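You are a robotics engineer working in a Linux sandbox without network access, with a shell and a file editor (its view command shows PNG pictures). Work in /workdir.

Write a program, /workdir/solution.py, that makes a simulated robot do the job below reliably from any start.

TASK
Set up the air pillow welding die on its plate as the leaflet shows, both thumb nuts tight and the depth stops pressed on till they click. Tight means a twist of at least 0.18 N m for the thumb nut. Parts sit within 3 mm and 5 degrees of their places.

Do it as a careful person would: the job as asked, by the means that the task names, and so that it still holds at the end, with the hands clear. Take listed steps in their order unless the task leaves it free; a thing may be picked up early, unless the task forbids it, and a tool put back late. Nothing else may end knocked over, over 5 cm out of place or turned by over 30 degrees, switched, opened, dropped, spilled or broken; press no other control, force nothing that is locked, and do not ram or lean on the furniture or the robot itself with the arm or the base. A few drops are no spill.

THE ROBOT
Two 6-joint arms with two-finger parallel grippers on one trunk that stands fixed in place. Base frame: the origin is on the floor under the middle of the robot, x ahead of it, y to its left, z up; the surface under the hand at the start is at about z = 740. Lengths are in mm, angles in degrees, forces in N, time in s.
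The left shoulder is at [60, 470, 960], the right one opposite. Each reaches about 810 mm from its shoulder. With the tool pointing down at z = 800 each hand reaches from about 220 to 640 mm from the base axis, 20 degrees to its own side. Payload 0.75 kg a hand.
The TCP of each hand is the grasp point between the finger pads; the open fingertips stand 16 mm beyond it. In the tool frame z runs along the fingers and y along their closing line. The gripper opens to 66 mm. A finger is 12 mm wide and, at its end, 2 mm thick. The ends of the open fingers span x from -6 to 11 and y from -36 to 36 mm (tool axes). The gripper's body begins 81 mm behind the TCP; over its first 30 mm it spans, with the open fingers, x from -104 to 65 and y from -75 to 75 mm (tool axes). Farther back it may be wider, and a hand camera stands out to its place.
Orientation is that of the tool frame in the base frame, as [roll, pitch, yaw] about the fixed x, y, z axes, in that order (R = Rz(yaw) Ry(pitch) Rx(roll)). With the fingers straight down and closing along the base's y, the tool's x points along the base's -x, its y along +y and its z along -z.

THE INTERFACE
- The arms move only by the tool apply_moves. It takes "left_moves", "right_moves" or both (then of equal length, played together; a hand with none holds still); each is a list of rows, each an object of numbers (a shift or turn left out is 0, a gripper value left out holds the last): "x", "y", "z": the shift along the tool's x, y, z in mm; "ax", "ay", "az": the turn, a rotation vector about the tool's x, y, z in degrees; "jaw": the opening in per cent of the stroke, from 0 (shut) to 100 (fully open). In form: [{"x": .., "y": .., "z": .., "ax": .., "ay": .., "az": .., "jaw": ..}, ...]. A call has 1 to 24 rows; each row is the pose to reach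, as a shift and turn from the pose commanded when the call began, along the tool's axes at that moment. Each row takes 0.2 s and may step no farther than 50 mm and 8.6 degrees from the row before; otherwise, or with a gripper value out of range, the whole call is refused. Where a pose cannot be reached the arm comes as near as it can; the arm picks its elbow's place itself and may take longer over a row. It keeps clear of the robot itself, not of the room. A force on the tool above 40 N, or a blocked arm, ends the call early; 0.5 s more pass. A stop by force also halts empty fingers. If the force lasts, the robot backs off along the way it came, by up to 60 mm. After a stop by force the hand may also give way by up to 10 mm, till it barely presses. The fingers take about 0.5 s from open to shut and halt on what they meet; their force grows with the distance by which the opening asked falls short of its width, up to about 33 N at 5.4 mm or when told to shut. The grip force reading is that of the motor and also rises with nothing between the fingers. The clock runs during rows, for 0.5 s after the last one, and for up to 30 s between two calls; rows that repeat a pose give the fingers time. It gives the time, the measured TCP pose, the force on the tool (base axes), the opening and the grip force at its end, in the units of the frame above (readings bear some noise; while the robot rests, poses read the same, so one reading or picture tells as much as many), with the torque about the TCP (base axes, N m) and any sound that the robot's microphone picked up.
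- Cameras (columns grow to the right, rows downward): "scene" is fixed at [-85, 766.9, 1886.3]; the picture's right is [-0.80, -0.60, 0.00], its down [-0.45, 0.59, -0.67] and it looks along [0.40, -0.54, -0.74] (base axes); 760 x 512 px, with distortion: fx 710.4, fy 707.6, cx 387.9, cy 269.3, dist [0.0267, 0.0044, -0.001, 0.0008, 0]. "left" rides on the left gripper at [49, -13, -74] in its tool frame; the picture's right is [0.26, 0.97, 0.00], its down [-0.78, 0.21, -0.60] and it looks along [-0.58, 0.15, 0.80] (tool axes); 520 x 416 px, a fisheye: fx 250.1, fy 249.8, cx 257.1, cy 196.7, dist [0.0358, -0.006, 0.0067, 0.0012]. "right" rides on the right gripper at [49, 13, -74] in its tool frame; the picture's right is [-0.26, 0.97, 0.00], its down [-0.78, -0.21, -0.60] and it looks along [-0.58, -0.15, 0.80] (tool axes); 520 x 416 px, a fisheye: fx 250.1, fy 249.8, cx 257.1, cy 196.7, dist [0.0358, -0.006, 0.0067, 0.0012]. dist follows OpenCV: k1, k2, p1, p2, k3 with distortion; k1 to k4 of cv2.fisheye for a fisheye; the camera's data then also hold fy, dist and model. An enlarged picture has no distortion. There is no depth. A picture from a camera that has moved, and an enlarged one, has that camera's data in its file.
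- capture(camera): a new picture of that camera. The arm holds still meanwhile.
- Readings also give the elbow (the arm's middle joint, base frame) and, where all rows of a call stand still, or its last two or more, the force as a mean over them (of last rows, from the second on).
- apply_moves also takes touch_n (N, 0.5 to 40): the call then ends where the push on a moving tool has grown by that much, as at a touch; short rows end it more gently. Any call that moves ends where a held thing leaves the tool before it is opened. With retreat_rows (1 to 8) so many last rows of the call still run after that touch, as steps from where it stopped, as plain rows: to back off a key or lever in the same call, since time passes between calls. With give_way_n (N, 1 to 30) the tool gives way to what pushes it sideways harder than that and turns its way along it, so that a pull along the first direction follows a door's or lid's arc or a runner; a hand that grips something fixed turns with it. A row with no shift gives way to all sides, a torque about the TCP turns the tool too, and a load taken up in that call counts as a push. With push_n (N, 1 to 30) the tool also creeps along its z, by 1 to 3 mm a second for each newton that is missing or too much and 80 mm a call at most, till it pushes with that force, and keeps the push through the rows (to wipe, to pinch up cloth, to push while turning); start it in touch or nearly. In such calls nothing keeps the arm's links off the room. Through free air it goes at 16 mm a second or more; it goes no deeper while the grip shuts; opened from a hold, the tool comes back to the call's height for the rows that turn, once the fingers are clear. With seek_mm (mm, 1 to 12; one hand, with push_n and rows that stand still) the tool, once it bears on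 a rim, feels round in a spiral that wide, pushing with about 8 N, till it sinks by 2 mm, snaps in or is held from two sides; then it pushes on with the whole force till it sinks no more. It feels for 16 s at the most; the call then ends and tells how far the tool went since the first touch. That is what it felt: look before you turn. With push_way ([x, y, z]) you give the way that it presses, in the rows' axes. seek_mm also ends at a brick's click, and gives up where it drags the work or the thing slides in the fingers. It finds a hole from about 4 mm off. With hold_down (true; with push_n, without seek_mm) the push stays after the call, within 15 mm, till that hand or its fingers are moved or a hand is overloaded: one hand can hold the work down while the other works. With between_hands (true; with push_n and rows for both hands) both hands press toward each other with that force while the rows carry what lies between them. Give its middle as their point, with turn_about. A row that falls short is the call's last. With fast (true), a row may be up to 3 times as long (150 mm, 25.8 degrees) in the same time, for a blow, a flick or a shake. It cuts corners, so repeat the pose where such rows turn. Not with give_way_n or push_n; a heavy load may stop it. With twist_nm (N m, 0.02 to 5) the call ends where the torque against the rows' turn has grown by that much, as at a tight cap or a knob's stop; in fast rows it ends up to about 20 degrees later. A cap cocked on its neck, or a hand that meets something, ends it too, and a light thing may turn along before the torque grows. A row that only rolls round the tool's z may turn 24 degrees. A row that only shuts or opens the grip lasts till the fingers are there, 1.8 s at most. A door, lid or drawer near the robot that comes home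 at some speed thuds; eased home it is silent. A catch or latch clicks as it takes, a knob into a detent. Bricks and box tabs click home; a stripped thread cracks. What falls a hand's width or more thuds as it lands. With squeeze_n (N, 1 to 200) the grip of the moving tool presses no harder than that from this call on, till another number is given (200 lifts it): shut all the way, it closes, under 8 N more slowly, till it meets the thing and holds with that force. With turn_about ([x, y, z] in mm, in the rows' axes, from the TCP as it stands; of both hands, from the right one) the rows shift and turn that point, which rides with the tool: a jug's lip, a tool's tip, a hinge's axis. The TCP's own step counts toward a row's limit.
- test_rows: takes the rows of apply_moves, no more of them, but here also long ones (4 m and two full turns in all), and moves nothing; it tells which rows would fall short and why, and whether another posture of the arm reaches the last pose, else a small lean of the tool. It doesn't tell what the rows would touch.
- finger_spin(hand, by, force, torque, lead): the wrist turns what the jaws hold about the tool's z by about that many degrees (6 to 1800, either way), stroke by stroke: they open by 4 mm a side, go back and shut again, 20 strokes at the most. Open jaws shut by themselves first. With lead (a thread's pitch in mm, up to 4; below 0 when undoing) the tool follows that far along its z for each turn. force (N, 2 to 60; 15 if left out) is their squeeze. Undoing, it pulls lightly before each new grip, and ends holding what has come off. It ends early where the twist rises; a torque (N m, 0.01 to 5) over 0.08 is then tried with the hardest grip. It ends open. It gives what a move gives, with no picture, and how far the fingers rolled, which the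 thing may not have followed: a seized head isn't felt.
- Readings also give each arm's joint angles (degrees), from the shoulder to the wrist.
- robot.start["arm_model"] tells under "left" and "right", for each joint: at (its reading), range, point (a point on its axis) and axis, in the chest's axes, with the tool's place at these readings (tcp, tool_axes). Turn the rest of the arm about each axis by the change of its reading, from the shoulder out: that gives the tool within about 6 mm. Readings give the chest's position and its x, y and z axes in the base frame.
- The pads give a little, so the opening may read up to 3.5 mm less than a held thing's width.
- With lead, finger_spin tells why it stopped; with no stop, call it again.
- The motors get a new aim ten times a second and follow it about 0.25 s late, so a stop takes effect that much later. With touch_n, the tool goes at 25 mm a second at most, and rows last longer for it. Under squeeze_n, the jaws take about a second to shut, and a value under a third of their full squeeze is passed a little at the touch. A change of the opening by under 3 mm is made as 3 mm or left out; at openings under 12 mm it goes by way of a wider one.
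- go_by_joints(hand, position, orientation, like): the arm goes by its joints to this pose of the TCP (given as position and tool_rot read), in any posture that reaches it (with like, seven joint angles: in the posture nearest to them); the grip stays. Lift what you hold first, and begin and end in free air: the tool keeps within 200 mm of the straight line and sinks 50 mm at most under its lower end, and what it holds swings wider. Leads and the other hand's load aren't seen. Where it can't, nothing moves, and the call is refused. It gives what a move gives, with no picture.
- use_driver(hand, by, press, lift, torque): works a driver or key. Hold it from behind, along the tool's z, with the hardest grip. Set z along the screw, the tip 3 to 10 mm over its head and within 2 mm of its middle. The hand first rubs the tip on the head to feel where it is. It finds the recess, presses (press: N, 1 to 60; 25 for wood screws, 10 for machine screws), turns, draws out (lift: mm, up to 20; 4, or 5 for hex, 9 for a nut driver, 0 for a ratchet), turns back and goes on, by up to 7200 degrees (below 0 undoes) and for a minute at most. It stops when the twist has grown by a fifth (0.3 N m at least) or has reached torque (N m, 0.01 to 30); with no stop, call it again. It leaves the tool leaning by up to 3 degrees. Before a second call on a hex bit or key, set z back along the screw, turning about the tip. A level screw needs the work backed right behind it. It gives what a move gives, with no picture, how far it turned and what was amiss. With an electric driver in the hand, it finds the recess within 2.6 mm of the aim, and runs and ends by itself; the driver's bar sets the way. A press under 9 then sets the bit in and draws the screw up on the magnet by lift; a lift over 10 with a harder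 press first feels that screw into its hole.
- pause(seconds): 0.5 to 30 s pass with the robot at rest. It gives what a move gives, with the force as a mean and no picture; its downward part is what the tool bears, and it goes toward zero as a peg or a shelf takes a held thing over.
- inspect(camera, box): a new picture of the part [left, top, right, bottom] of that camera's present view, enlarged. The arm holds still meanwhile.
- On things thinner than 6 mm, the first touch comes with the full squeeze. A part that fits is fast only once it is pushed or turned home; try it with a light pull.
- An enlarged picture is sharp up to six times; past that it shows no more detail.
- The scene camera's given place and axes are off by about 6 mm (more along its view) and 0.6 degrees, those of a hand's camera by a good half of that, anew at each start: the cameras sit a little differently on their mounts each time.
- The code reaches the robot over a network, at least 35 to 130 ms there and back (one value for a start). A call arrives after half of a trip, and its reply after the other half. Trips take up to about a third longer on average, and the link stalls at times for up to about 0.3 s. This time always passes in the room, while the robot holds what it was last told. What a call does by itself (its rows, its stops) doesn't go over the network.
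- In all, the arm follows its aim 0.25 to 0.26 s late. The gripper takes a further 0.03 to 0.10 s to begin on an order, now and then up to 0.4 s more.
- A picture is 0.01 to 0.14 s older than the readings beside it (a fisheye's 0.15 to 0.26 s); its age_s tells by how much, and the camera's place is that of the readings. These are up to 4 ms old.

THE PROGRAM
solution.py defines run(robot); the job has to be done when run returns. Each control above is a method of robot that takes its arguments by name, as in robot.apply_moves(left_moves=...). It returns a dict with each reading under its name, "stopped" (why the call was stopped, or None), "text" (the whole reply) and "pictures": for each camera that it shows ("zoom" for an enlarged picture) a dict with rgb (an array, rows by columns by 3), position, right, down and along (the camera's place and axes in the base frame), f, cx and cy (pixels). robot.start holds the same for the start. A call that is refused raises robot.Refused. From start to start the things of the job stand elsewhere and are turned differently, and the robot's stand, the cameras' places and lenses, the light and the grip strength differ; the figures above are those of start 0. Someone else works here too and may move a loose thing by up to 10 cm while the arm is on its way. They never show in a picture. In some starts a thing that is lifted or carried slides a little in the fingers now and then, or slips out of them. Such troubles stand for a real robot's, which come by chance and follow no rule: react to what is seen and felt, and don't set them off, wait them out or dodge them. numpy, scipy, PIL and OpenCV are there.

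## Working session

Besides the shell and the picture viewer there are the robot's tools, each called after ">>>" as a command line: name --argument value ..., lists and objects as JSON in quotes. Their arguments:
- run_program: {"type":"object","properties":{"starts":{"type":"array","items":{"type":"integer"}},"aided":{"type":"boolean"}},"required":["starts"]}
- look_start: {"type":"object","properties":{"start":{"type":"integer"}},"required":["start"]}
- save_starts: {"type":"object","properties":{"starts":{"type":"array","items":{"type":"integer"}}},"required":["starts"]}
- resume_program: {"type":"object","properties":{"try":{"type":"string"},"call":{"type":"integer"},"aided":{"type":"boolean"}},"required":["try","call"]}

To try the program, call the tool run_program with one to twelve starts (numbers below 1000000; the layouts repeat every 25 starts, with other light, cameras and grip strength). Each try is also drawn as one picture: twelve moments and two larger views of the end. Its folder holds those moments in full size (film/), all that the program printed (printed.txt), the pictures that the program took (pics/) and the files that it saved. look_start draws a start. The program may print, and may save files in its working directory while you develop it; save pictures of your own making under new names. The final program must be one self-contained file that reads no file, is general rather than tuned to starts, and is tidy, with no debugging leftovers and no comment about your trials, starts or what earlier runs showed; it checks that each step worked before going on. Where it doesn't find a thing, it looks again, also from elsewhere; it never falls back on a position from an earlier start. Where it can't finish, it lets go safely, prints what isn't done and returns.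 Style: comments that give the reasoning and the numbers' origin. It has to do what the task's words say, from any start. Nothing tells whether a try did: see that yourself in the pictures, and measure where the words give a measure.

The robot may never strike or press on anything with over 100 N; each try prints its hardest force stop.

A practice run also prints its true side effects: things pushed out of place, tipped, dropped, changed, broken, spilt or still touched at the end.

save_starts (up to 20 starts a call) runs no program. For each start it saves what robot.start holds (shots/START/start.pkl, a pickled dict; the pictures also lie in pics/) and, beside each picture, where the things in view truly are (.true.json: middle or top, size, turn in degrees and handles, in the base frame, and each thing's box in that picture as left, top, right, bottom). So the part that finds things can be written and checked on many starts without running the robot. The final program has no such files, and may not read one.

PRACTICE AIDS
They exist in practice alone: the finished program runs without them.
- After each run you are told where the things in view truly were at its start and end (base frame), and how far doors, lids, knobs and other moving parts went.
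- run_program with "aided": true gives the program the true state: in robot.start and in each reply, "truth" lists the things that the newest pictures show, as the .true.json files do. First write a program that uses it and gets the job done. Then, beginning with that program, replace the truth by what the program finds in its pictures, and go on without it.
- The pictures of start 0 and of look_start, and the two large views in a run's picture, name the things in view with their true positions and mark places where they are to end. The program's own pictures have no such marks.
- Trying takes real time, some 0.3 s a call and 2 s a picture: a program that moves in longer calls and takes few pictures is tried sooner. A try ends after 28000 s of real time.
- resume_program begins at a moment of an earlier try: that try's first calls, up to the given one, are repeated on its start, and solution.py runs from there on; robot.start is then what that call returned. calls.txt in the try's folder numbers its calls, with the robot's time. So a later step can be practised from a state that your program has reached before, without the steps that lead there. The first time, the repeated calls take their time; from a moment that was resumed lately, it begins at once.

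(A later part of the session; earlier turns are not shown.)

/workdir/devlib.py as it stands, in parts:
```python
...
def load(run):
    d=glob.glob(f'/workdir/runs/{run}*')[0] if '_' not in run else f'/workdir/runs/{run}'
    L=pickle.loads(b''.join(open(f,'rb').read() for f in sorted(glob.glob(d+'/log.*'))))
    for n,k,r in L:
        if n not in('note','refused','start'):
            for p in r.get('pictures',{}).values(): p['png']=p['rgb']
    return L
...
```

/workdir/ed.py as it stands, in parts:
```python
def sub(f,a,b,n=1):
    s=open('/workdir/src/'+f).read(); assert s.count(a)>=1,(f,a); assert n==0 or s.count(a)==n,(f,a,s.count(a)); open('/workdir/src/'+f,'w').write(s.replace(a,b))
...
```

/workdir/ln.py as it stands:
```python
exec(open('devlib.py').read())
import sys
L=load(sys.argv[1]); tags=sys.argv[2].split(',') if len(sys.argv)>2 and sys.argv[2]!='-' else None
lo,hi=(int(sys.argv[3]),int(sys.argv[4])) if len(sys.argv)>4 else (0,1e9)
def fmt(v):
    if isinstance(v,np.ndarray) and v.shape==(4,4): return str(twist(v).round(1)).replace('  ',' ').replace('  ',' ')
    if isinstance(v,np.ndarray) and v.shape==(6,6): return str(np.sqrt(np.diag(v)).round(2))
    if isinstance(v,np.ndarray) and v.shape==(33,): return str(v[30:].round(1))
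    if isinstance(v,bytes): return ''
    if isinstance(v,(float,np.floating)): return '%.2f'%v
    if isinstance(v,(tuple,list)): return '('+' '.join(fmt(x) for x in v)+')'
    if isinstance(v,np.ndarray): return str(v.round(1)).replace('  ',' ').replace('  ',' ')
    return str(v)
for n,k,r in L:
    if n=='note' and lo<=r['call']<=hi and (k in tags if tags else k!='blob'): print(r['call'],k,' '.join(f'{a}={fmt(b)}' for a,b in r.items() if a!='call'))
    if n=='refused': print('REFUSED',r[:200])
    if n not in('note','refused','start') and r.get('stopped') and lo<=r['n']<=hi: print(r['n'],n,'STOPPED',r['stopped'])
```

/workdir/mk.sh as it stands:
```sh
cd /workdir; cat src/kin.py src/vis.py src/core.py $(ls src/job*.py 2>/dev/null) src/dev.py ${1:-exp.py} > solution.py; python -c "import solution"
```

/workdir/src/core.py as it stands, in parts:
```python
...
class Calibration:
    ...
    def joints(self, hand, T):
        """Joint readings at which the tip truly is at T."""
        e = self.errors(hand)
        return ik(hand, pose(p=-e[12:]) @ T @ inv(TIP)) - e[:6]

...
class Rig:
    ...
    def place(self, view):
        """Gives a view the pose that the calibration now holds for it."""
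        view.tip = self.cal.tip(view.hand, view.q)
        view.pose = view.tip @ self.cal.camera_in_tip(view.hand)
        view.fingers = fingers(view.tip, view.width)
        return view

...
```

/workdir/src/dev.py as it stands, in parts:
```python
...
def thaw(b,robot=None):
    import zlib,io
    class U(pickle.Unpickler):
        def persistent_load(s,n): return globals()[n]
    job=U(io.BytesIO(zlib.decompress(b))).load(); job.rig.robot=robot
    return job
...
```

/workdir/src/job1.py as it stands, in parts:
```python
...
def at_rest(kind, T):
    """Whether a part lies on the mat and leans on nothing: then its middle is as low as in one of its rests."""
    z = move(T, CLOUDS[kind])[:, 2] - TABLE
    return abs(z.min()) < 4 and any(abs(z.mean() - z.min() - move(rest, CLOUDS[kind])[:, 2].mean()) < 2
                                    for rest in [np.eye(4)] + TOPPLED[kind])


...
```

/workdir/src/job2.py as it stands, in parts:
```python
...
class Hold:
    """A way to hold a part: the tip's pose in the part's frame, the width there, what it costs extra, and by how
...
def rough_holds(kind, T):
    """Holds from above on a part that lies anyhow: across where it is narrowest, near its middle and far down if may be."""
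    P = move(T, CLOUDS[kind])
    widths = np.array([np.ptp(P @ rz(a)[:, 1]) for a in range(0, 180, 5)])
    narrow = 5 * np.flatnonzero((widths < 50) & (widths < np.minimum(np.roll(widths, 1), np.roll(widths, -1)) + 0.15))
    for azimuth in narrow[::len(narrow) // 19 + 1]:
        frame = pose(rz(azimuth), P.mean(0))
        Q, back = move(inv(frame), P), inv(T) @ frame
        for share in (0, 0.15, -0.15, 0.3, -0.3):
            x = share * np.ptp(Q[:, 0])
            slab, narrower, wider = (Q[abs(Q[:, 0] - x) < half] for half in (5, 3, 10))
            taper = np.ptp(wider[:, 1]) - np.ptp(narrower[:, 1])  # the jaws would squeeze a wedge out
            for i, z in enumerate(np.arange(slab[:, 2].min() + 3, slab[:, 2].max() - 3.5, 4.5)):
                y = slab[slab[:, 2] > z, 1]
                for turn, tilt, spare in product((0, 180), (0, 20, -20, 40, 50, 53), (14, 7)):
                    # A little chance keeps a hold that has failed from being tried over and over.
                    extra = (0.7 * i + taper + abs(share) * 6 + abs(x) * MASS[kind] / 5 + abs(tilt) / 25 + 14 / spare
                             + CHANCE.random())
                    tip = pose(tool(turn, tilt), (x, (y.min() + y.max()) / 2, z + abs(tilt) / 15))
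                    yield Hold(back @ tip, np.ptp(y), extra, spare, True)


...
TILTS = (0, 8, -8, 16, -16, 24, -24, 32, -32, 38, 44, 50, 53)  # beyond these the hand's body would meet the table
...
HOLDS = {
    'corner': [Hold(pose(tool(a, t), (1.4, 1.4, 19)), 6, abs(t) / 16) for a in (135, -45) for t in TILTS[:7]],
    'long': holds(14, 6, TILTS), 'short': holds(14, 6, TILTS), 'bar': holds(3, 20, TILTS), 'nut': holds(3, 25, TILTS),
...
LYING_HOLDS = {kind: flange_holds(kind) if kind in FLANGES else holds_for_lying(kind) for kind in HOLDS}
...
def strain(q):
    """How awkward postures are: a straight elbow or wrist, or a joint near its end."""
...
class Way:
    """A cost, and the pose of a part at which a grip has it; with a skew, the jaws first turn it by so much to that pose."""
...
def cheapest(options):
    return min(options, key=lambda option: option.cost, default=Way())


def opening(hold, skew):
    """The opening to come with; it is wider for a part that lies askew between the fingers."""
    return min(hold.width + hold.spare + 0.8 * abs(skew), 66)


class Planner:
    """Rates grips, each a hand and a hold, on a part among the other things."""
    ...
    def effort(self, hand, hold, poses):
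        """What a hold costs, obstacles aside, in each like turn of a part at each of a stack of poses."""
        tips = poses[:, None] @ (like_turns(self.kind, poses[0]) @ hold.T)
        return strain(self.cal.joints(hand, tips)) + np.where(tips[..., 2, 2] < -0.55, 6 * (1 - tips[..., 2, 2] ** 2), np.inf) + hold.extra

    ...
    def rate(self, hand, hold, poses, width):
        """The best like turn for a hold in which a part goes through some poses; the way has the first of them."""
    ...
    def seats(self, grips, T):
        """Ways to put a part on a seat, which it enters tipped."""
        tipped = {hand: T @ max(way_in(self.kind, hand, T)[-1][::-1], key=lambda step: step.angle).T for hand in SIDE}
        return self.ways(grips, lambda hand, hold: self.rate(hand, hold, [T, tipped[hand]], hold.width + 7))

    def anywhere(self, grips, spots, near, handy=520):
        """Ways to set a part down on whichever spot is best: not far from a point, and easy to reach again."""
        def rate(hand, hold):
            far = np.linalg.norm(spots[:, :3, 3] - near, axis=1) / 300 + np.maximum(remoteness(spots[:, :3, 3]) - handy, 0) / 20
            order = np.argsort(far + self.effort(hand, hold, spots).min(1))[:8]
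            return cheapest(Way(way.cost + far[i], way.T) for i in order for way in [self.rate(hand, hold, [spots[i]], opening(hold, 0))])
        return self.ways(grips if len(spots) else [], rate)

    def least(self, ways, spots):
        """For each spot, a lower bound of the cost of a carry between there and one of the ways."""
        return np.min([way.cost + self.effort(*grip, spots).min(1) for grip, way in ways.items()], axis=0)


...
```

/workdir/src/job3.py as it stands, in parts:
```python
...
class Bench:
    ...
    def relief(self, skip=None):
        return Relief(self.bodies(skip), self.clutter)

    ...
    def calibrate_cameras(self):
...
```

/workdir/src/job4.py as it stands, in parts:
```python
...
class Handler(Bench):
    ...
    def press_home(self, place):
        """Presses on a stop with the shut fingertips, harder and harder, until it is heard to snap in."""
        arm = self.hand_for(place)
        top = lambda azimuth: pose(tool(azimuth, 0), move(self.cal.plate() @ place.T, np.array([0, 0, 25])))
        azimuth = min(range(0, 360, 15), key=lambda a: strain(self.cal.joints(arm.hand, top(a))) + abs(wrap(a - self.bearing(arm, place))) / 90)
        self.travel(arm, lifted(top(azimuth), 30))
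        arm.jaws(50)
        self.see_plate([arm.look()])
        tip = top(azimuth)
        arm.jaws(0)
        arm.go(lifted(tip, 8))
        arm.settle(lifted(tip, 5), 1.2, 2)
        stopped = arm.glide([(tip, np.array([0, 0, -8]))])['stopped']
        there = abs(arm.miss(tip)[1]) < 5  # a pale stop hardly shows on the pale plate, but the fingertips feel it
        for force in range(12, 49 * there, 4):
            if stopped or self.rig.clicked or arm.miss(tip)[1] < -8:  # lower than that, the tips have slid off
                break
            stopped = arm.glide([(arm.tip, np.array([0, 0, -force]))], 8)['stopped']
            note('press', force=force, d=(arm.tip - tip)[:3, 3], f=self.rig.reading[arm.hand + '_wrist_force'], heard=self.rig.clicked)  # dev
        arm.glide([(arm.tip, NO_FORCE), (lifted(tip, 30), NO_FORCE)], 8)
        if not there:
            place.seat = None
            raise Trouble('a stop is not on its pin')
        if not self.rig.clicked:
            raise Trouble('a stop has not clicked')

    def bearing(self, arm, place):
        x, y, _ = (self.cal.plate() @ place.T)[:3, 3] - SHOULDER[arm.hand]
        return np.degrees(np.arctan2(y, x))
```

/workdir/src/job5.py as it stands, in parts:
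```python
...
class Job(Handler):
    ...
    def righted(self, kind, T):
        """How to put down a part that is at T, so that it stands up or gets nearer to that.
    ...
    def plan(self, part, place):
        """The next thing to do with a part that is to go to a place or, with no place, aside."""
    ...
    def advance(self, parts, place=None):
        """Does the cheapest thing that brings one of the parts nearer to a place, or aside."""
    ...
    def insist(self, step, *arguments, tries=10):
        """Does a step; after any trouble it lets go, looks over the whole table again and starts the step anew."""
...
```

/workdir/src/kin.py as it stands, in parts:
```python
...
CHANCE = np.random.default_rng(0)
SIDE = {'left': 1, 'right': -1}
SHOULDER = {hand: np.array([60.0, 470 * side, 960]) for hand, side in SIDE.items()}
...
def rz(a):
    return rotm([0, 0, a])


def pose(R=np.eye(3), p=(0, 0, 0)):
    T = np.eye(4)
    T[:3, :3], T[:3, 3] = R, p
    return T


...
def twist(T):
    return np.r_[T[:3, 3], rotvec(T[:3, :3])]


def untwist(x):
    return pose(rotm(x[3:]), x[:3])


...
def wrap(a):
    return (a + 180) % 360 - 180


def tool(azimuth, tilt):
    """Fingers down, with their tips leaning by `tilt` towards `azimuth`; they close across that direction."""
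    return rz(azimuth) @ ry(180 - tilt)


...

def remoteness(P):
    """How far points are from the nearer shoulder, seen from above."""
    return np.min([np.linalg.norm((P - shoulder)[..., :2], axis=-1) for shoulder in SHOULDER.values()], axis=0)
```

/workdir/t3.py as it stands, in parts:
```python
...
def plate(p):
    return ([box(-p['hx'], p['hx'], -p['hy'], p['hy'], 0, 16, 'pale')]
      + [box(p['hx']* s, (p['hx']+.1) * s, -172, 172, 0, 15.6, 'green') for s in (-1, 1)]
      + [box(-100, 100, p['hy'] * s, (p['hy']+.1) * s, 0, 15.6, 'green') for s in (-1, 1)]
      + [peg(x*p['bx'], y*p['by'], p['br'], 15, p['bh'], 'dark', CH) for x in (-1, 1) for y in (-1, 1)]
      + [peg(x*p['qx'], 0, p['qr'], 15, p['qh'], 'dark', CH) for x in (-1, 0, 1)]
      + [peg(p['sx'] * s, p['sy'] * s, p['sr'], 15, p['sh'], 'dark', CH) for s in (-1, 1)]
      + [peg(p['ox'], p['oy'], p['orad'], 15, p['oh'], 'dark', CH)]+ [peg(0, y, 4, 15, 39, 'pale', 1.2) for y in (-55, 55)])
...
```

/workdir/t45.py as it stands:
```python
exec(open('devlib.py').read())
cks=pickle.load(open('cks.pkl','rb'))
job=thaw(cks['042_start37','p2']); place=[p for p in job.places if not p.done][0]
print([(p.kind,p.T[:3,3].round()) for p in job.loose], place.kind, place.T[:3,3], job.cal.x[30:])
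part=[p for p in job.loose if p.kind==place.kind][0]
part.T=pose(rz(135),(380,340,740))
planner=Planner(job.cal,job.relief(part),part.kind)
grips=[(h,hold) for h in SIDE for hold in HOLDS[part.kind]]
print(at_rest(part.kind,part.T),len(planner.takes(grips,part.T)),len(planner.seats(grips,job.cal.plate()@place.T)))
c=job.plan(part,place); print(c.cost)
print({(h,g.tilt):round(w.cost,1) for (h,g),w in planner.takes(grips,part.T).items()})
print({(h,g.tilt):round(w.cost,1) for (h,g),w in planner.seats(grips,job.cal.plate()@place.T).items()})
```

```bash
cd /workdir && cat >> t45.py <<'E'
takes=planner.takes(grips,part.T); puts=planner.seats(grips,job.cal.plate()@place.T)
spots=job.spots('corner',planner.relief,np.eye(4))
a,b=planner.least(takes,spots),planner.least(puts,spots)
i=np.argsort(a+b)[:10]
print(len(spots)); 
for k in i: print(spots[k][:2,3],a[k],b[k])
print(sorted({tuple(s[:2,3]) for s in spots if abs(s[1,3])<130}))
for x in (480,500,520,540):
    S=np.array([pose(rz(yaw),(x,0,740)) for yaw in range(0,360,15)])
    print(x,planner.least(takes,S).round(1),planner.least(puts,S).round(1))
E
python t45.py | tail -22 | sed 's/np.float64//g'
```

```text
[('long', array([567., 294., 742.])), ('long', array([452., 248., 742.])), ('short', array([ 479., -226.,  740.])), ('short', array([ 691., -218.,  740.])), ('ring', array([587., 430., 740.])), ('button', array([ 653., -290.,  740.])), ('button', array([665., 205., 740.])), ('button', array([405., 436., 740.])), ('bar', array([ 543., -356.,  740.])), ('bar', array([ 534., -297.,  740.])), ('nut', array([ 695., -274.,  740.])), ('nut', array([710., 326., 740.])), ('stop', array([ 704., -344.,  740.])), ('stop', array([637., 412., 740.])), ('corner', array([634., 142., 741.]))] corner [  66. -121.   10.] [360.06   1.02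   0.71]
True 14 6
62.390935644393856
{('left', 0): (0.1), ('left', -6): (0.8), ('left', 6): (0.9), ('left', -11): (1.9), ('left', 11): (1.9), ('left', -17): (3.2), ('left', 17): (3.0)}
{('right', 0): (0.2), ('right', -6): (0.8), ('right', 6): (0.8), ('right', -11): (1.7), ('right', 11): (1.8), ('right', -17): (2.9)}
2868
[ 280. -480.] inf 0.22803990702173765
[ 280. -480.] inf inf
[ 280. -480.] inf 0.2280399070217381
[ 280. -480.] inf 0.22803990702173815
[ 280. -480.] inf 0.22803990702173807
[ 280. -480.] inf 0.22803990702173785
[ 280. -480.] inf 0.22803990702173765
[ 280. -480.] inf 0.22803990702173757
[ 280. -460.] inf 0.22803990702173765
[ 280. -460.] inf inf
[((520.0), (-120.0)), ((520.0), (-100.0)), ((520.0), (-80.0)), ((520.0), (-60.0)), ((520.0), (-40.0)), ((520.0), (-20.0)), ((520.0), (0.0)), ((520.0), (20.0)), ((520.0), (40.0)), ((520.0), (60.0)), ((520.0), (80.0)), ((520.0), (100.0)), ((520.0), (120.0)), ((540.0), (-120.0)), ((540.0), (-100.0)), ((540.0), (-80.0)), ((540.0), (-60.0)), ((540.0), (-40.0)), ((540.0), (-20.0)), ((540.0), (0.0)), ((540.0), (20.0)), ((540.0), (40.0)), ((540.0), (60.0)), ((540.0), (80.0)), ((540.0), (100.0)), ((540.0), (120.0)), ((560.0), (-120.0)), ((560.0), (-100.0)), ((560.0), (-80.0)), ((560.0), (-60.0)), ((560.0), (-40.0)), ((560.0), (-20.0)), ((560.0), (0.0)), ((560.0), (20.0)), ((560.0), (40.0)), ((560.0), (60.0)), ((560.0), (80.0)), ((560.0), (100.0)), ((560.0), (120.0)), ((580.0), (-120.0)), ((580.0), (-100.0)), ((580.0), (-80.0)), ((580.0), (-60.0)), ((580.0), (-40.0)), ((580.0), (-20.0)), ((580.0), (0.0)), ((580.0), (20.0)), ((580.0), (40.0)), ((580.0), (60.0)), ((580.0), (80.0)), ((580.0), (100.0)), ((580.0), (120.0)), ((600.0), (-120.0)), ((600.0), (-100.0)), ((600.0), (-80.0)), ((600.0), (-60.0)), ((600.0), (-40.0)), ((600.0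), (-20.0)), ((600.0), (0.0)), ((600.0), (20.0)), ((600.0), (40.0)), ((600.0), (60.0)), ((600.0), (80.0)), ((600.0), (100.0)), ((600.0), (120.0)), ((620.0), (-120.0)), ((620.0), (-100.0)), ((620.0), (-80.0)), ((620.0), (-60.0)), ((620.0), (-40.0)), ((620.0), (-20.0)), ((620.0), (0.0)), ((620.0), (20.0)), ((620.0), (40.0)), ((620.0), (60.0)), ((620.0), (80.0)), ((620.0), (100.0)), ((620.0), (120.0)), ((640.0), (-120.0)), ((640.0), (-100.0)), ((640.0), (-80.0)), ((640.0), (-60.0)), ((640.0), (-40.0)), ((640.0), (-20.0)), ((640.0), (0.0)), ((640.0), (20.0)), ((640.0), (40.0)), ((640.0), (60.0)), ((640.0), (80.0)), ((640.0), (100.0)), ((640.0), (120.0)), ((660.0), (-120.0)), ((660.0), (-100.0)), ((660.0), (-80.0)), ((660.0), (-60.0)), ((660.0), (-40.0)), ((660.0), (-20.0)), ((660.0), (0.0)), ((660.0), (20.0)), ((660.0), (40.0)), ((660.0), (60.0)), ((660.0), (80.0)), ((660.0), (100.0)), ((660.0), (120.0))]
480 [ 3.6  3.9  4.   5.6 11.4  inf  inf  inf  6.8  4.2  3.9  3.6  3.7  4.   4.2  6.5  inf  inf  inf  inf  7.8  4.4  3.9  3.6] [inf inf inf 7.  4.1 4.3 inf inf 4.3 4.3 inf inf inf inf inf 6.2 4.1 3.7 3.5 3.6 4.  5.9 8.8 inf]
500 [4.6 5.6 5.9 6.7 inf inf inf inf inf 6.5 5.1 5.1 4.7 5.7 6.1 8.3 inf inf inf inf inf 6.4 5.7 5.5] [inf inf inf inf 7.2 5.3 inf inf 5.3 inf inf inf inf inf inf 7.8 5.9 5.4 4.3 5.3 5.8 7.  inf inf]
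520 [5.7 6.  6.4 inf inf inf inf inf inf inf 6.4 6.1 6.  6.3 6.7 inf inf inf inf inf inf inf 6.3 5.9] [inf inf inf inf inf inf inf inf inf inf inf inf inf inf inf inf 6.6 6.  5.7 5.9 7.  inf inf inf]
540 [ 7.4  7.8 11.1  inf  inf  inf  inf  inf  inf  inf 11.6  7.9  7.6  8.3  inf  inf  inf  inf  inf  inf  inf  inf  inf  8.1] [inf inf inf inf inf inf inf inf inf inf inf inf inf inf inf inf inf 8.6 7.2 9.4 inf inf inf inf]
```

```bash
cd /workdir && cat > t45.py <<'E'
exec(open('devlib.py').read())
cks=pickle.load(open('cks.pkl','rb'))
for key,kind,tw in ((('042_start60','p6'),'short',[386,-266,749,-94,43,-35]),(('042_start30','p13'),'nut',[791,313,754,99,150,0])):
    job=thaw(cks[key]); place=[p for p in job.places if not p.done][0]
    print([(p.kind,p.T[:3,3].round().tolist()) for p in job.loose], place.kind, place.T[:3,3], job.cal.x[30:])
    part=[p for p in job.loose if p.kind==place.kind][0]
    part.T=untwist(np.array(tw,float))
    for it in range(3):
        planner=Planner(job.cal,job.relief(part),part.kind)
        grips=[(h,hold) for h in SIDE for hold in LYING_HOLDS[part.kind]]
        takes=planner.takes(grips,part.T)
        sp=job.spots(kind, planner.relief, job.righted(kind, part.T))
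        puts = planner.anywhere(grips, sp, part.T[:3, 3], 620)
        print('rest',at_rest(part.kind,part.T),part.T[2,:3],'takes',[(h,g.tilt) for h,g in takes],'spots',len(sp),'puts',[(h,g.tilt) for h,g in puts])
        c=job.plan(part,place); print(c.cost,twist(c.end),c.end[2,:3]); part.T=c.end
E
python t45.py | sed 's/np.float64//g'
```

```text
[('short', [412.0, -197.0, 740.0]), ('ring', [545.0, 432.0, 740.0]), ('button', [761.0, -250.0, 740.0]), ('button', [729.0, 219.0, 740.0]), ('button', [394.0, 306.0, 740.0]), ('bar', [540.0, -312.0, 740.0]), ('bar', [544.0, -272.0, 740.0]), ('nut', [708.0, 278.0, 740.0]), ('nut', [690.0, -160.0, 740.0]), ('stop', [694.0, 357.0, 740.0]), ('stop', [535.0, -377.0, 740.0])] short [   0. -130.   10.] [356.92  -1.78   0.53]
rest True [-0.01 -0.98 -0.19] takes [('right', 63), ('right', 90), ('right', -90), ('right', 90), ('right', -63), ('right', -90), ('right', 90), ('right', -90), ('right', -90)] spots 3226 puts [('left', 63), ('left', 90), ('left', -63), ('right', 90), ('right', -90)]
35.949943632637975 [ 349.65 -280.06  744.69  -33.03  -32.67   85.58] [-0.   -0.67  0.74]
rest True [-0.   -0.67  0.74] takes [('right', -90)] spots 3226 puts [('left', 63), ('left', 90), ('left', -63), ('right', 63), ('right', 90), ('right', -63), ('right', -90)]
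39.30790009885425 [ 349.65 -280.06  744.69  -33.03  -32.67   85.58] [-0.   -0.67  0.74]
rest True [-0.   -0.67  0.74] takes [('right', -90)] spots 3226 puts [('left', 63), ('left', 90), ('left', -63), ('right', 63), ('right', 90), ('right', -63), ('right', -90)]
39.30790009887509 [ 349.65 -280.06  744.69  -33.03  -32.67   85.58] [-0.   -0.67  0.74]
[('nut', [716.0, -317.0, 740.0]), ('nut', [739.0, 324.0, 740.0]), ('stop', [648.0, 406.0, 740.0]), ('stop', [666.0, -326.0, 740.0])] nut [ 0. 55. 28.] [361.28   0.82   0.  ]
rest True [-0.  0. -1.] takes [] spots 5430 puts [('left', 50), ('left', 70), ('left', 90), ('left', 110), ('left', 130), ('left', 140), ('left', -40), ('left', -50), ('left', -70), ('left', -90), ('left', -110), ('left', -130), ('left', 90), ('left', 90), ('left', 90), ('left', 90), ('left', 90), ('right', 50), ('right', 70), ('right', 90), ('right', 110), ('right', 130), ('right', 140), ('right', -40), ('right', -50), ('right', -70), ('right', -90), ('right', -110), ('right', -130), ('right', 90), ('right', 90), ('right', 90), ('right', 90), ('right', 90)]
86.3400188134346 [ 464.22  344.2   758.67   52.01 -126.49   21.74] [ 0.71 -0.   -0.71]
rest True [ 0.71 -0.   -0.71] takes [('left', 110), ('left', 130), ('left', 140), ('left', -90), ('left', -110), ('left', -130)] spots 693 puts [('left', 50), ('left', -40), ('right', 50), ('right', -40)]
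62.18890994557919 [ 464.22  344.2   758.67   52.01 -126.49   21.74] [ 0.71 -0.   -0.71]
rest True [ 0.71 -0.   -0.71] takes [('left', 110), ('left', 130), ('left', 140), ('left', -90), ('left', -110), ('left', -130)] spots 693 puts [('left', 50), ('left', -40), ('right', 50), ('right', -40)]
62.0532701241304 [ 464.22  344.2   758.67   52.01 -126.49   21.74] [ 0.71 -0.   -0.71]
```

```bash
cd /workdir && cat t25.py; python ln.py 043_start93 close,trouble,plan,spot 595 760 | cut -c1-260 | grep -v "^ " | head -40
```

```text
exec(open('devlib.py').read())
L=load(sys.argv[1]); want=None if len(sys.argv)<4 else list(map(int,sys.argv[3].split(',')))
ims=[]
for n,k,r in L:
    if n in('capture','inspect') and (r['n'] in want if want else sys.argv[2] in(n,'all')):
        im=np.ascontiguousarray(pic(r)['rgb'][:,:,::-1]); im=cv2.resize(im,None,fx=416/im.shape[0],fy=416/im.shape[0]); cv2.putText(im,str(r['n']),(5,20),0,.6,(0,255,255),2); ims.append(im)
grid(ims[-12:],3)
601 apply_moves STOPPED stopped in row 6 (left hand): the held thing left the tool; the commanded pose is now the measured one
601 trouble text=a ring has slipped out of the fingers
662 spot kind=button T0=[ 558.2 -195.3 740.2 -0.  0. -179. ] T=[ 557.9 -194.1 740. -0.  0. -178. ] share=1.00 count=72
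662 spot kind=button T0=[690. 140.4 740. 0. 0. 87.2] T=[688. 141.5 739.6 0. 0. 87.4] share=0.88 count=50
662 spot kind=button T0=[446.8 383.8 740. -0. -0. 90.3] T=[446.2 382.9 740. -0. 0. 93. ] share=0.67 count=39
662 spot kind=bar T0=[ 514.1 -265.9 740.6 -0. -0.1 7.7] T=[ 514. -264.9 740.1 -0. -0.1 7.9] share=1.00 count=204
662 spot kind=bar T0=[ 526.8 -356.4 740.8 -0.  0.  3.3] T=[ 527. -355.6 740.3 -0.  0.1 3.5] share=0.79 count=168
662 spot kind=nut T0=[ 689.9 -331.2 740.  0.  0. 179.3] T=[ 689.9 -330.4 739.9 0.  0. 177.6] share=1.00 count=68
662 spot kind=nut T0=[ 703.3 269.4 740. -0. -0. -178.8] T=[ 702.1 269. 739.8 -0.  0. -178.5] share=0.99 count=69
662 spot kind=stop T0=[ 715.4 -275.5 740.4 0. -0. -178.6] T=[ 715.6 -274.2 740.4 -0. -0. -177. ] share=1.00 count=50
662 spot kind=stop T0=[547.5 437.3 740.1 -0. 0. 90.1] T=[546.5 437. 739.8 -0. 0. 90.5] share=0.90 count=37
671 close colour=brass height=4 at=[561. 467. 740.] n=195 rested=(ring 0.13 32) found=(ring 0.13 32) T=[558.8 464.5 740. 0. -0. 87.8] blob={'colour': 'brass', 'middle': array([561., 467., 740.]), 'size': 195, 'length': 30.0, 'angle': 90.0} views=([ 0.2 37.7 78
680 close colour=brass height=16 at=[559. 466. 740.] n=193 rested=(ring 0.14 32) found=(ring 0.14 32) T=[556.3 465. 740. 0. 0. 179.4] blob={'colour': 'brass', 'middle': array([559., 466., 740.]), 'size': 193, 'length': 30.0, 'angle': 180.0} views=([ 0.4 36. 78
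683 close colour=brass height=16 at=[858.3 424.9 740. ] n=75 rested=(ring 0.26 21) found=(ring 0.26 21) T=[878.4 441.4 755.3 68.9 69.5 -68.9] blob={'colour': 'brass', 'middle': array([858.27, 424.86, 740.  ]), 'size': 75, 'length': 42.257301330566406, 'angle':
692 close colour=brass height=28 at=[557. 463. 740.] n=169 rested=(ring 0.15 31) found=(ring 0.15 31) T=[556.3 465.1 740. -0. 0. 89.8] blob={'colour': 'brass', 'middle': array([557., 463., 740.]), 'size': 169, 'length': 26.0, 'angle': 90.0} views=([ 0.7 35. 78
696 close colour=brass height=28 at=[ 775.2 -100.4 740. ] n=73 rested=(None 0.00 0) found=(None 0.00 0) T=None blob={'colour': 'brass', 'middle': array([ 775.2, -100.4,  740. ]), 'size': 73, 'length': 35.7770881652832, 'angle': 116.56505012512207} views=([ 29.
700 close colour=brass height=28 at=[842.6 416.7 740. ] n=47 rested=(ring 0.18 20) found=(ring 0.23 18) T=[884. 426.5 755.8 79.1 47.2 -13.8] blob={'colour': 'brass', 'middle': array([842.59, 416.74, 740.  ]), 'size': 47, 'length': 27.01170539855957, 'angle': 1
700 trouble text=a ring is not to be found
```

```bash
cd /workdir && cp -r src src_bak_ctx9 && cat ed.py && cat > /tmp/e1.py <<'E'
exec(open('ed.py').read())
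sub('job2.py',"""    'corner': [Hold(pose(tool(a, t), (1.4, 1.4, 19)), 6, abs(t) / 16) for a in (135, -45) for t in TILTS[:7]],""",
"""    'corner': [Hold(pose(tool(a, t), (1.4, 1.4, 19)), 6, abs(t) / 16 + 4 * (abs(t) > 24))
               for a in (135, -45) for t in TILTS[:11]],""")
sub('job2.py',"""            order = np.argsort(far + self.effort(hand, hold, spots).min(1))[:8]
            return cheapest(Way(way.cost + far[i], way.T) for i in order for way in [self.rate(hand, hold, [spots[i]], opening(hold, 0))])
""","""            bounds, best = far + self.effort(hand, hold, spots).min(1), Way()
            for tried, i in enumerate(np.argsort(bounds)[:80]):
                if bounds[i] >= best.cost or tried >= 8 and best.cost < np.inf:
                    break
                way = self.rate(hand, hold, [spots[i]], opening(hold, 0))
                best = cheapest([best, Way(way.cost + far[i], way.T)])
            return best
""")
sub('job2.py',"""    for azimuth in narrow[::len(narrow) // 19 + 1]:
""","""    # At the very end of its reach a hand can only come straight from its shoulder, and the jaws turn the part.
    outward = [a for a in (bearing(hand, P.mean(0)) for hand in SIDE) if np.ptp(P @ rz(a)[:, 1]) < 50]
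    for azimuth in [*narrow[::len(narrow) // 19 + 1], *outward]:
""")
sub('job2.py',"""                             + CHANCE.random())""","""                             + 8 * (azimuth in outward) + CHANCE.random())""")
sub('kin.py',"""def remoteness(P):""","""def bearing(hand, point):
    x, y, _ = point - SHOULDER[hand]
    return np.degrees(np.arctan2(y, x))


def remoteness(P):""")
sub('job4.py',"""
    def bearing(self, arm, place):
        x, y, _ = (self.cal.plate() @ place.T)[:3, 3] - SHOULDER[arm.hand]
        return np.degrees(np.arctan2(y, x))
""","")
sub('job4.py',"""        azimuth = min(range(0, 360, 15), key=lambda a: strain(self.cal.joints(arm.hand, top(a))) + abs(wrap(a - self.bearing(arm, place))) / 90)
""","""        outward = bearing(arm.hand, top(0)[:3, 3])
        azimuth = min(range(0, 360, 15), key=lambda a: strain(self.cal.joints(arm.hand, top(a))) + abs(wrap(a - outward)) / 90)
""")
E
python /tmp/e1.py && sh mk.sh && cat > t46.py <<'E'
exec(open('devlib.py').read())
cks=pickle.load(open('cks.pkl','rb'))
# hand-over feasibility for each kind, part on the far side from its place
for run in ('042_start37','042_start60','039_start33'):
  for n in range(17):
    if (run,f'p{n}') not in cks: continue
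    for side in (1,-1):
        job=thaw(cks[run,f'p{n}']); place=[p for p in job.places if not p.done][0]
        part=[p for p in job.loose if p.kind==place.kind][0]
        sp=job.spots(part.kind,job.relief(part),np.eye(4),30)
        part.T=sp[np.argmin(np.linalg.norm(sp[:,:2,3]-[400,380*side],axis=1))]
        seq=[]; t=time.time()
        for k in range(5):
            c=job.plan(part,place)
            if c.cost==np.inf: seq.append('INF'); break
            seq.append(f'{c.hand[0]}{c.hold.tilt}:{c.cost:.0f}')
            if c.seats: break
            part.T=c.end
        if len(seq)>1: print(run,n,place.kind,side,seq,part.T[:2,3],round(time.time()-t,1),flush=True)
E
python t46.py
```

```text
def sub(f,a,b,n=1):
    s=open('/workdir/src/'+f).read(); assert s.count(a)>=1,(f,a); assert n==0 or s.count(a)==n,(f,a,s.count(a)); open('/workdir/src/'+f,'w').write(s.replace(a,b))
def cut(f,a,b,new=''):
    s=open('/workdir/src/'+f).read(); i=s.index(a); j=s.index(b,i) if b else len(s); open('/workdir/src/'+f,'w').write(s[:i]+new+s[j:])
042_start37 2 corner 1 ['l29:36', 'r-17:8'] [520. -20.] 0.5
042_start60 2 corner 1 ['l29:35', 'r-17:7'] [520. -20.] 0.5
042_start60 5 short -1 ['r-32:13', 'l-32:6'] [520.   0.] 0.3
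042_start60 6 short 1 ['l-32:13', 'r32:6'] [520.   0.] 0.3
042_start60 15 stop -1 ['r24:8', 'l24:3'] [520.   0.] 0.7
042_start60 16 stop 1 ['l24:8', 'r24:3'] [520.   0.] 0.8
039_start33 2 corner 1 ['l-34:30', 'r0:2'] [ 520. -100.] 0.3
039_start33 5 short -1 ['r-32:13', 'l-32:6'] [520.   0.] 0.4
039_start33 6 short 1 ['l-32:13', 'r-32:6'] [520.   0.] 0.4
039_start33 15 stop -1 ['r24:8', 'l24:3'] [520.   0.] 0.8
```

```bash
cd /workdir && timeout 570 python t43.py 2 150 topple
```

```text
('042_start30', 'p13') nut [791. 313. 754.  99. 150.   0.] far 748.0 ['R', 'R', 'R', 'R', 'R', 'R', 'R'] [ 500.  446.  759.  101. -101.   42.] 12
('039_start44', 'p15') stop [ 681. -327.  764.  118.  136.    0.] far 637.0 ['c', 'c', 'c', 'c', 'seat'] [520.   0. 740.   0.   0.  40.] 5
('042_start61', 'p14') nut [784. 281. 752.  21.  88. -21.] far 748.0 ['INF'] [784. 281. 752.  21.  88. -21.] 2
('bar', 'c seat') 13; ('button', 'R c seat') 1; ('button', 'c c seat') 7; ('button', 'c seat') 18; ('corner', 'R c seat') 7; ('corner', 'c c c seat') 1; ('corner', 'c c seat') 1; ('corner', 'c seat') 25; ('long', 'c c seat') 2; ('long', 'c seat') 23; ('nut', 'INF') 1; ('nut', 'R R R R R R R') 1; ('nut', 'R c c seat') 1; ('nut', 'R seat') 1; ('nut', 'c c c seat') 6; ('nut', 'c c seat') 6; ('nut', 'c seat') 3; ('ring', 'c seat') 5; ('short', 'c c seat') 8; ('short', 'c seat') 4; ('stop', 'c c c c seat') 1; ('stop', 'c c c seat') 8; ('stop', 'c c seat') 4; ('stop', 'c seat') 3; 
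```

```bash
cd /workdir && cat > expC.py <<'E'
RESUME_CALL=0; STATE=None
def exp(robot):
    job=Job(robot); job.calibrate_cameras(); job.insist(job.survey); job.insist(job.fetch_plate)
    for side in (1,-1):
        at=lambda p:(job.cal.plate()@p.T)[:3,3]
        place=max(job.places[:4],key=lambda p:at(p)[0]-side*at(p)[1])
        def cross():
            for n in range(5):
                parts=[p for p in job.loose if p.kind=='corner']
                mid=[p for p in parts if abs(p.T[1,3])<170]
                part=(mid or [p for p in parts if side*p.T[1,3]>0])[0]
                print('from',part.T[:2,3].round(),end=' ')
                job.advance([part],place)
                if place.seat is not None: return print('seated')
        job.insist(cross,tries=3)
E
sh mk.sh expC.py
```

```text
(no output)
```

>>> run_program --starts '[1,3,5,8,12]'

```text
start 1: the program ran to its end; ended at 736 s after 628 calls; force stops 0; side effects: none; picture: runs/044_start1/film.png
truly, at the start (base frame, mm): die plate middle [555.0, 0.0, 759.0], turned -90.0 degrees; corner rule middle [383.0, 369.0, 757.0], turned -58.0 degrees; corner rule middle [537.0, 356.0, 757.0], turned 14.0 degrees; corner rule middle [446.0, -384.0, 757.0], turned -87.0 degrees; corner rule middle [543.0, -428.0, 757.0], turned 66.0 degrees; long rule middle [571.0, 236.0, 757.0], turned -3.0 degrees; short rule middle [424.0, -213.0, 757.0], turned 1.0 degrees; clamp bar middle [450.0, -274.0, 745.0], turned -69.0 degrees; long rule middle [503.0, 298.0, 757.0], turned -1.0 degrees; short rule middle [612.0, -227.0, 757.0], turned 6.0 degrees; clamp bar middle [525.0, -335.0, 745.0], turned -90.0 degrees; valve ring middle [557.0, 446.0, 753.0], turned -114.0 degrees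; quilting button middle [474.0, 426.0, 753.0], turned -88.0 degrees; quilting button middle [695.0, 145.0, 753.0], turned -86.0 degrees; quilting button middle [618.0, -289.0, 753.0], turned -123.0 degrees; thumb nut middle [682.0, 340.0, 747.0], turned -123.0 degrees
truly, at the end (base frame, mm): die plate middle [360.0, -2.0, 759.0], turned -90.0 degrees; corner rule middle [443.0, 378.0, 757.0], turned -45.0 degrees; corner rule middle [427.0, -123.0, 767.0], turned -90.0 degrees; corner rule middle [426.0, 119.0, 767.0], turned 0.0 degrees; corner rule middle [518.0, -444.0, 757.0], turned 179.0 degrees; long rule middle [571.0, 236.0, 757.0], turned -3.0 degrees; short rule middle [424.0, -213.0, 757.0], turned 1.0 degrees; clamp bar middle [450.0, -274.0, 745.0], turned -69.0 degrees; long rule middle [503.0, 298.0, 757.0], turned -1.0 degrees; short rule middle [612.0, -227.0, 757.0], turned 6.0 degrees; clamp bar middle [525.0, -335.0, 745.0], turned -90.0 degrees; valve ring middle [557.0, 446.0, 753.0], turned -114.0 degrees; quilting button middle [474.0, 426.0, 753.0], turned -88.0 degrees; quilting button middle [695.0, 145.0, 753.0], turned -86.0 degrees; quilting button middle [618.0, -289.0, 753.0], turned -123.0 degrees; thumb nut middle [682.0, 340.0, 747.0], turned -123.0 degrees
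from [535. 362.] Trouble: a corner is not where it was.
from [380. 372.] Trouble: a pose is out of reach.
from [589. 410.] from [520. -20.] seated
from [ 546. -425.] Trouble: a pose is out of reach.
from [ 449. -381.] from [519.  20.] seated

start 3: the program ran to its end; ended at 759 s after 686 calls; force stops 0; side effects: pd corner2 is still touched; picture: runs/044_start3/film.png
truly, at the start (base frame, mm): die plate middle [555.0, 0.0, 759.0], turned -90.0 degrees; corner rule middle [364.0, 253.0, 757.0], turned -61.0 degrees; corner rule middle [523.0, 348.0, 757.0], turned -21.0 degrees; corner rule middle [399.0, -345.0, 757.0], turned -111.0 degrees; corner rule middle [522.0, -405.0, 757.0], turned 96.0 degrees; long rule middle [518.0, 225.0, 757.0], turned 8.0 degrees; short rule middle [454.0, -236.0, 757.0], turned -5.0 degrees; clamp bar middle [430.0, -280.0, 745.0], turned -89.0 degrees; long rule middle [559.0, 295.0, 757.0], turned -2.0 degrees; short rule middle [604.0, -219.0, 757.0], turned -3.0 degrees; clamp bar middle [533.0, -328.0, 745.0], turned -99.0 degrees; valve ring middle [622.0, 420.0, 753.0], turned -80.0 degrees; quilting button middle [598.0, 371.0, 753.0], turned -60.0 degrees; quilting button middle [745.0, 258.0, 753.0], turned -77.0 degrees; quilting button middle [656.0, -336.0, 753.0], turned -90.0 degrees; thumb nut middle [742.0, 310.0, 747.0], turned -64.0 degrees
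truly, at the end (base frame, mm): die plate middle [364.0, 1.0, 759.0], turned -90.0 degrees; corner rule middle [403.0, 281.0, 757.0], turned -45.0 degrees; corner rule middle [431.0, -120.0, 767.0], turned -90.0 degrees; corner rule middle [402.0, -378.0, 813.0], turned 123.0 degrees; corner rule middle [283.0, 240.0, 757.0], turned 135.0 degrees; long rule middle [518.0, 225.0, 757.0], turned 8.0 degrees; short rule middle [454.0, -236.0, 757.0], turned -5.0 degrees; clamp bar middle [430.0, -280.0, 745.0], turned -89.0 degrees; long rule middle [559.0, 295.0, 757.0], turned -2.0 degrees; short rule middle [604.0, -219.0, 757.0], turned -3.0 degrees; clamp bar middle [533.0, -328.0, 745.0], turned -99.0 degrees; valve ring middle [622.0, 420.0, 753.0], turned -80.0 degrees; quilting button middle [598.0, 371.0, 753.0], turned -60.0 degrees; quilting button middle [745.0, 258.0, 753.0], turned -77.0 degrees; quilting button middle [656.0, -336.0, 753.0], turned -90.0 degrees; thumb nut middle [742.0, 310.0, 747.0], turned -64.0 degrees
from [361. 251.] Trouble: a pose is out of reach.
from [519. 347.] from [518. -21.] seated
from [ 518. -407.] from [520.  20.] Trouble: a corner is not where it was.
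from [586.  35.] Trouble: a corner lies askew in the fingers.
from [589.  33.] from [ 395. -347.] from [ 400. -380.] Trouble: a pose is out of reach.
Traceback (most recent call last):
  File "solution.py", line 1947, in run
    try: exp(Spy(robot,RESUME_CALL))
         ~~~^^^^^^^^^^^^^^^^^^^^^^^^
  File "solution.py", line 1967, in exp
    job.insist(cross,tries=3)
    ~~~~~~~~~~^^^^^^^^^^^^^^^
  File "solution.py", line 1889, in insist
    raise Trouble(f'{tries} tries have failed')
<run_path>.Trouble: 3 tries have failed

start 5: the program ran to its end; ended at 443 s after 405 calls; force stops 0; side effects: none; picture: runs/044_start5/film.png
truly, at the start (base frame, mm): die plate middle [555.0, 0.0, 759.0], turned -90.0 degrees; corner rule middle [384.0, 330.0, 757.0], turned -66.0 degrees; corner rule middle [549.0, 350.0, 757.0], turned 15.0 degrees; corner rule middle [478.0, -406.0, 757.0], turned -116.0 degrees; corner rule middle [579.0, -409.0, 757.0], turned 106.0 degrees; long rule middle [520.0, 232.0, 757.0], turned -7.0 degrees; short rule middle [391.0, -184.0, 757.0], turned 16.0 degrees; clamp bar middle [465.0, -288.0, 745.0], turned -90.0 degrees; long rule middle [548.0, 295.0, 757.0], turned 2.0 degrees; short rule middle [562.0, -225.0, 757.0], turned 10.0 degrees; clamp bar middle [510.0, -355.0, 745.0], turned -93.0 degrees; valve ring middle [568.0, 432.0, 753.0], turned -80.0 degrees; quilting button middle [491.0, 424.0, 753.0], turned -117.0 degrees; quilting button middle [707.0, 153.0, 753.0], turned -94.0 degrees; quilting button middle [641.0, -225.0, 753.0], turned -71.0 degrees; thumb nut middle [738.0, 325.0, 747.0], turned -111.0 degrees
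truly, at the end (base frame, mm): die plate middle [359.0, 1.0, 759.0], turned -89.0 degrees; corner rule middle [384.0, 330.0, 757.0], turned -66.0 degrees; corner rule middle [428.0, -119.0, 767.0], turned -89.0 degrees; corner rule middle [478.0, -406.0, 757.0], turned -116.0 degrees; corner rule middle [423.0, 123.0, 767.0], turned 1.0 degrees; long rule middle [520.0, 232.0, 757.0], turned -7.0 degrees; short rule middle [399.0, -221.0, 757.0], turned 0.0 degrees; clamp bar middle [465.0, -288.0, 745.0], turned -90.0 degrees; long rule middle [548.0, 295.0, 757.0], turned 2.0 degrees; short rule middle [562.0, -225.0, 757.0], turned 10.0 degrees; clamp bar middle [510.0, -355.0, 745.0], turned -93.0 degrees; valve ring middle [568.0, 432.0, 753.0], turned -80.0 degrees; quilting button middle [707.0, 153.0, 753.0], turned -94.0 degrees; quilting button middle [641.0, -225.0, 753.0], turned -71.0 degrees; thumb nut middle [738.0, 325.0, 747.0], turned -111.0 degrees; depth stop middle [647.0, 407.0, 752.0], turned -73.0 degrees
from [550. 350.] from [521. -20.] seated
from [ 580. -410.] from [520. 100.] seated

start 8: the program ran to its end; ended at 417 s after 391 calls; force stops 0; side effects: none; picture: runs/044_start8/film.png
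truly, at the start (base frame, mm): die plate middle [555.0, 0.0, 759.0], turned -90.0 degrees; corner rule middle [422.0, 366.0, 757.0], turned -111.0 degrees; corner rule middle [510.0, 342.0, 757.0], turned 2.0 degrees; corner rule middle [416.0, -407.0, 757.0], turned -119.0 degrees; corner rule middle [594.0, -441.0, 757.0], turned 59.0 degrees; long rule middle [554.0, 225.0, 757.0], turned 6.0 degrees; short rule middle [402.0, -224.0, 757.0], turned -22.0 degrees; clamp bar middle [491.0, -297.0, 745.0], turned -89.0 degrees; long rule middle [488.0, 285.0, 757.0], turned -1.0 degrees; short rule middle [666.0, -216.0, 757.0], turned 26.0 degrees; clamp bar middle [531.0, -364.0, 745.0], turned -92.0 degrees; valve ring middle [580.0, 389.0, 753.0], turned -82.0 degrees; quilting button middle [546.0, 433.0, 753.0], turned -71.0 degrees; quilting button middle [726.0, 226.0, 753.0], turned -109.0 degrees; quilting button middle [629.0, -315.0, 753.0], turned -85.0 degrees; thumb nut middle [729.0, 300.0, 747.0], turned -108.0 degrees
truly, at the end (base frame, mm): die plate middle [357.0, 1.0, 759.0], turned -90.0 degrees; corner rule middle [422.0, 366.0, 757.0], turned -111.0 degrees; corner rule middle [422.0, -120.0, 767.0], turned -90.0 degrees; corner rule middle [416.0, -407.0, 757.0], turned -119.0 degrees; corner rule middle [423.0, 122.0, 767.0], turned 1.0 degrees; long rule middle [554.0, 225.0, 757.0], turned 6.0 degrees; short rule middle [402.0, -224.0, 757.0], turned -22.0 degrees; clamp bar middle [491.0, -297.0, 745.0], turned -89.0 degrees; long rule middle [488.0, 285.0, 757.0], turned -1.0 degrees; short rule middle [666.0, -216.0, 757.0], turned 26.0 degrees; clamp bar middle [531.0, -364.0, 745.0], turned -92.0 degrees; valve ring middle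 [580.0, 389.0, 753.0], turned -82.0 degrees; quilting button middle [546.0, 433.0, 753.0], turned -71.0 degrees; quilting button middle [726.0, 226.0, 753.0], turned -109.0 degrees; quilting button middle [629.0, -315.0, 753.0], turned -85.0 degrees; thumb nut middle [729.0, 300.0, 747.0], turned -108.0 degrees
from [508. 344.] from [ 520. -101.] seated
from [ 596. -441.] from [516.  -3.] seated

start 12: the program ran to its end; ended at 422 s after 410 calls; force stops 0; side effects: none; picture: runs/044_start12/film.png
truly, at the start (base frame, mm): die plate middle [555.0, 0.0, 759.0], turned -90.0 degrees; corner rule middle [584.0, 226.0, 757.0], turned -77.0 degrees; corner rule middle [537.0, 344.0, 757.0], turned -36.0 degrees; corner rule middle [390.0, -413.0, 757.0], turned -75.0 degrees; corner rule middle [584.0, -435.0, 757.0], turned 106.0 degrees; long rule middle [445.0, 249.0, 757.0], turned 1.0 degrees; short rule middle [471.0, -224.0, 757.0], turned 24.0 degrees; clamp bar middle [526.0, -295.0, 745.0], turned -91.0 degrees; long rule middle [561.0, 295.0, 757.0], turned 0.0 degrees; short rule middle [687.0, -215.0, 757.0], turned 10.0 degrees; clamp bar middle [536.0, -353.0, 745.0], turned -83.0 degrees; valve ring middle [578.0, 431.0, 753.0], turned -110.0 degrees; quilting button middle [398.0, 437.0, 753.0], turned -125.0 degrees; quilting button middle [656.0, 207.0, 753.0], turned -75.0 degrees; quilting button middle [646.0, -288.0, 753.0], turned -106.0 degrees; thumb nut middle [701.0, 327.0, 747.0], turned -115.0 degrees
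truly, at the end (base frame, mm): die plate middle [349.0, 0.0, 759.0], turned -89.0 degrees; corner rule middle [584.0, 226.0, 757.0], turned -77.0 degrees; corner rule middle [417.0, -120.0, 767.0], turned -89.0 degrees; corner rule middle [390.0, -413.0, 757.0], turned -75.0 degrees; corner rule middle [413.0, 123.0, 767.0], turned 1.0 degrees; long rule middle [445.0, 249.0, 757.0], turned 1.0 degrees; short rule middle [471.0, -224.0, 757.0], turned 24.0 degrees; clamp bar middle [526.0, -295.0, 745.0], turned -91.0 degrees; long rule middle [561.0, 295.0, 757.0], turned 0.0 degrees; short rule middle [687.0, -215.0, 757.0], turned 10.0 degrees; clamp bar middle [536.0, -353.0, 745.0], turned -83.0 degrees; valve ring middle [578.0, 431.0, 753.0], turned -110.0 degrees; quilting button middle [398.0, 437.0, 753.0], turned -125.0 degrees; quilting button middle [656.0, 207.0, 753.0], turned -75.0 degrees; quilting button middle [646.0, -288.0, 753.0], turned -106.0 degrees; thumb nut middle [701.0, 327.0, 747.0], turned -115.0 degrees
from [545. 344.] from [519. -20.] seated
from [ 590. -438.] from [501.  80.] seated
```

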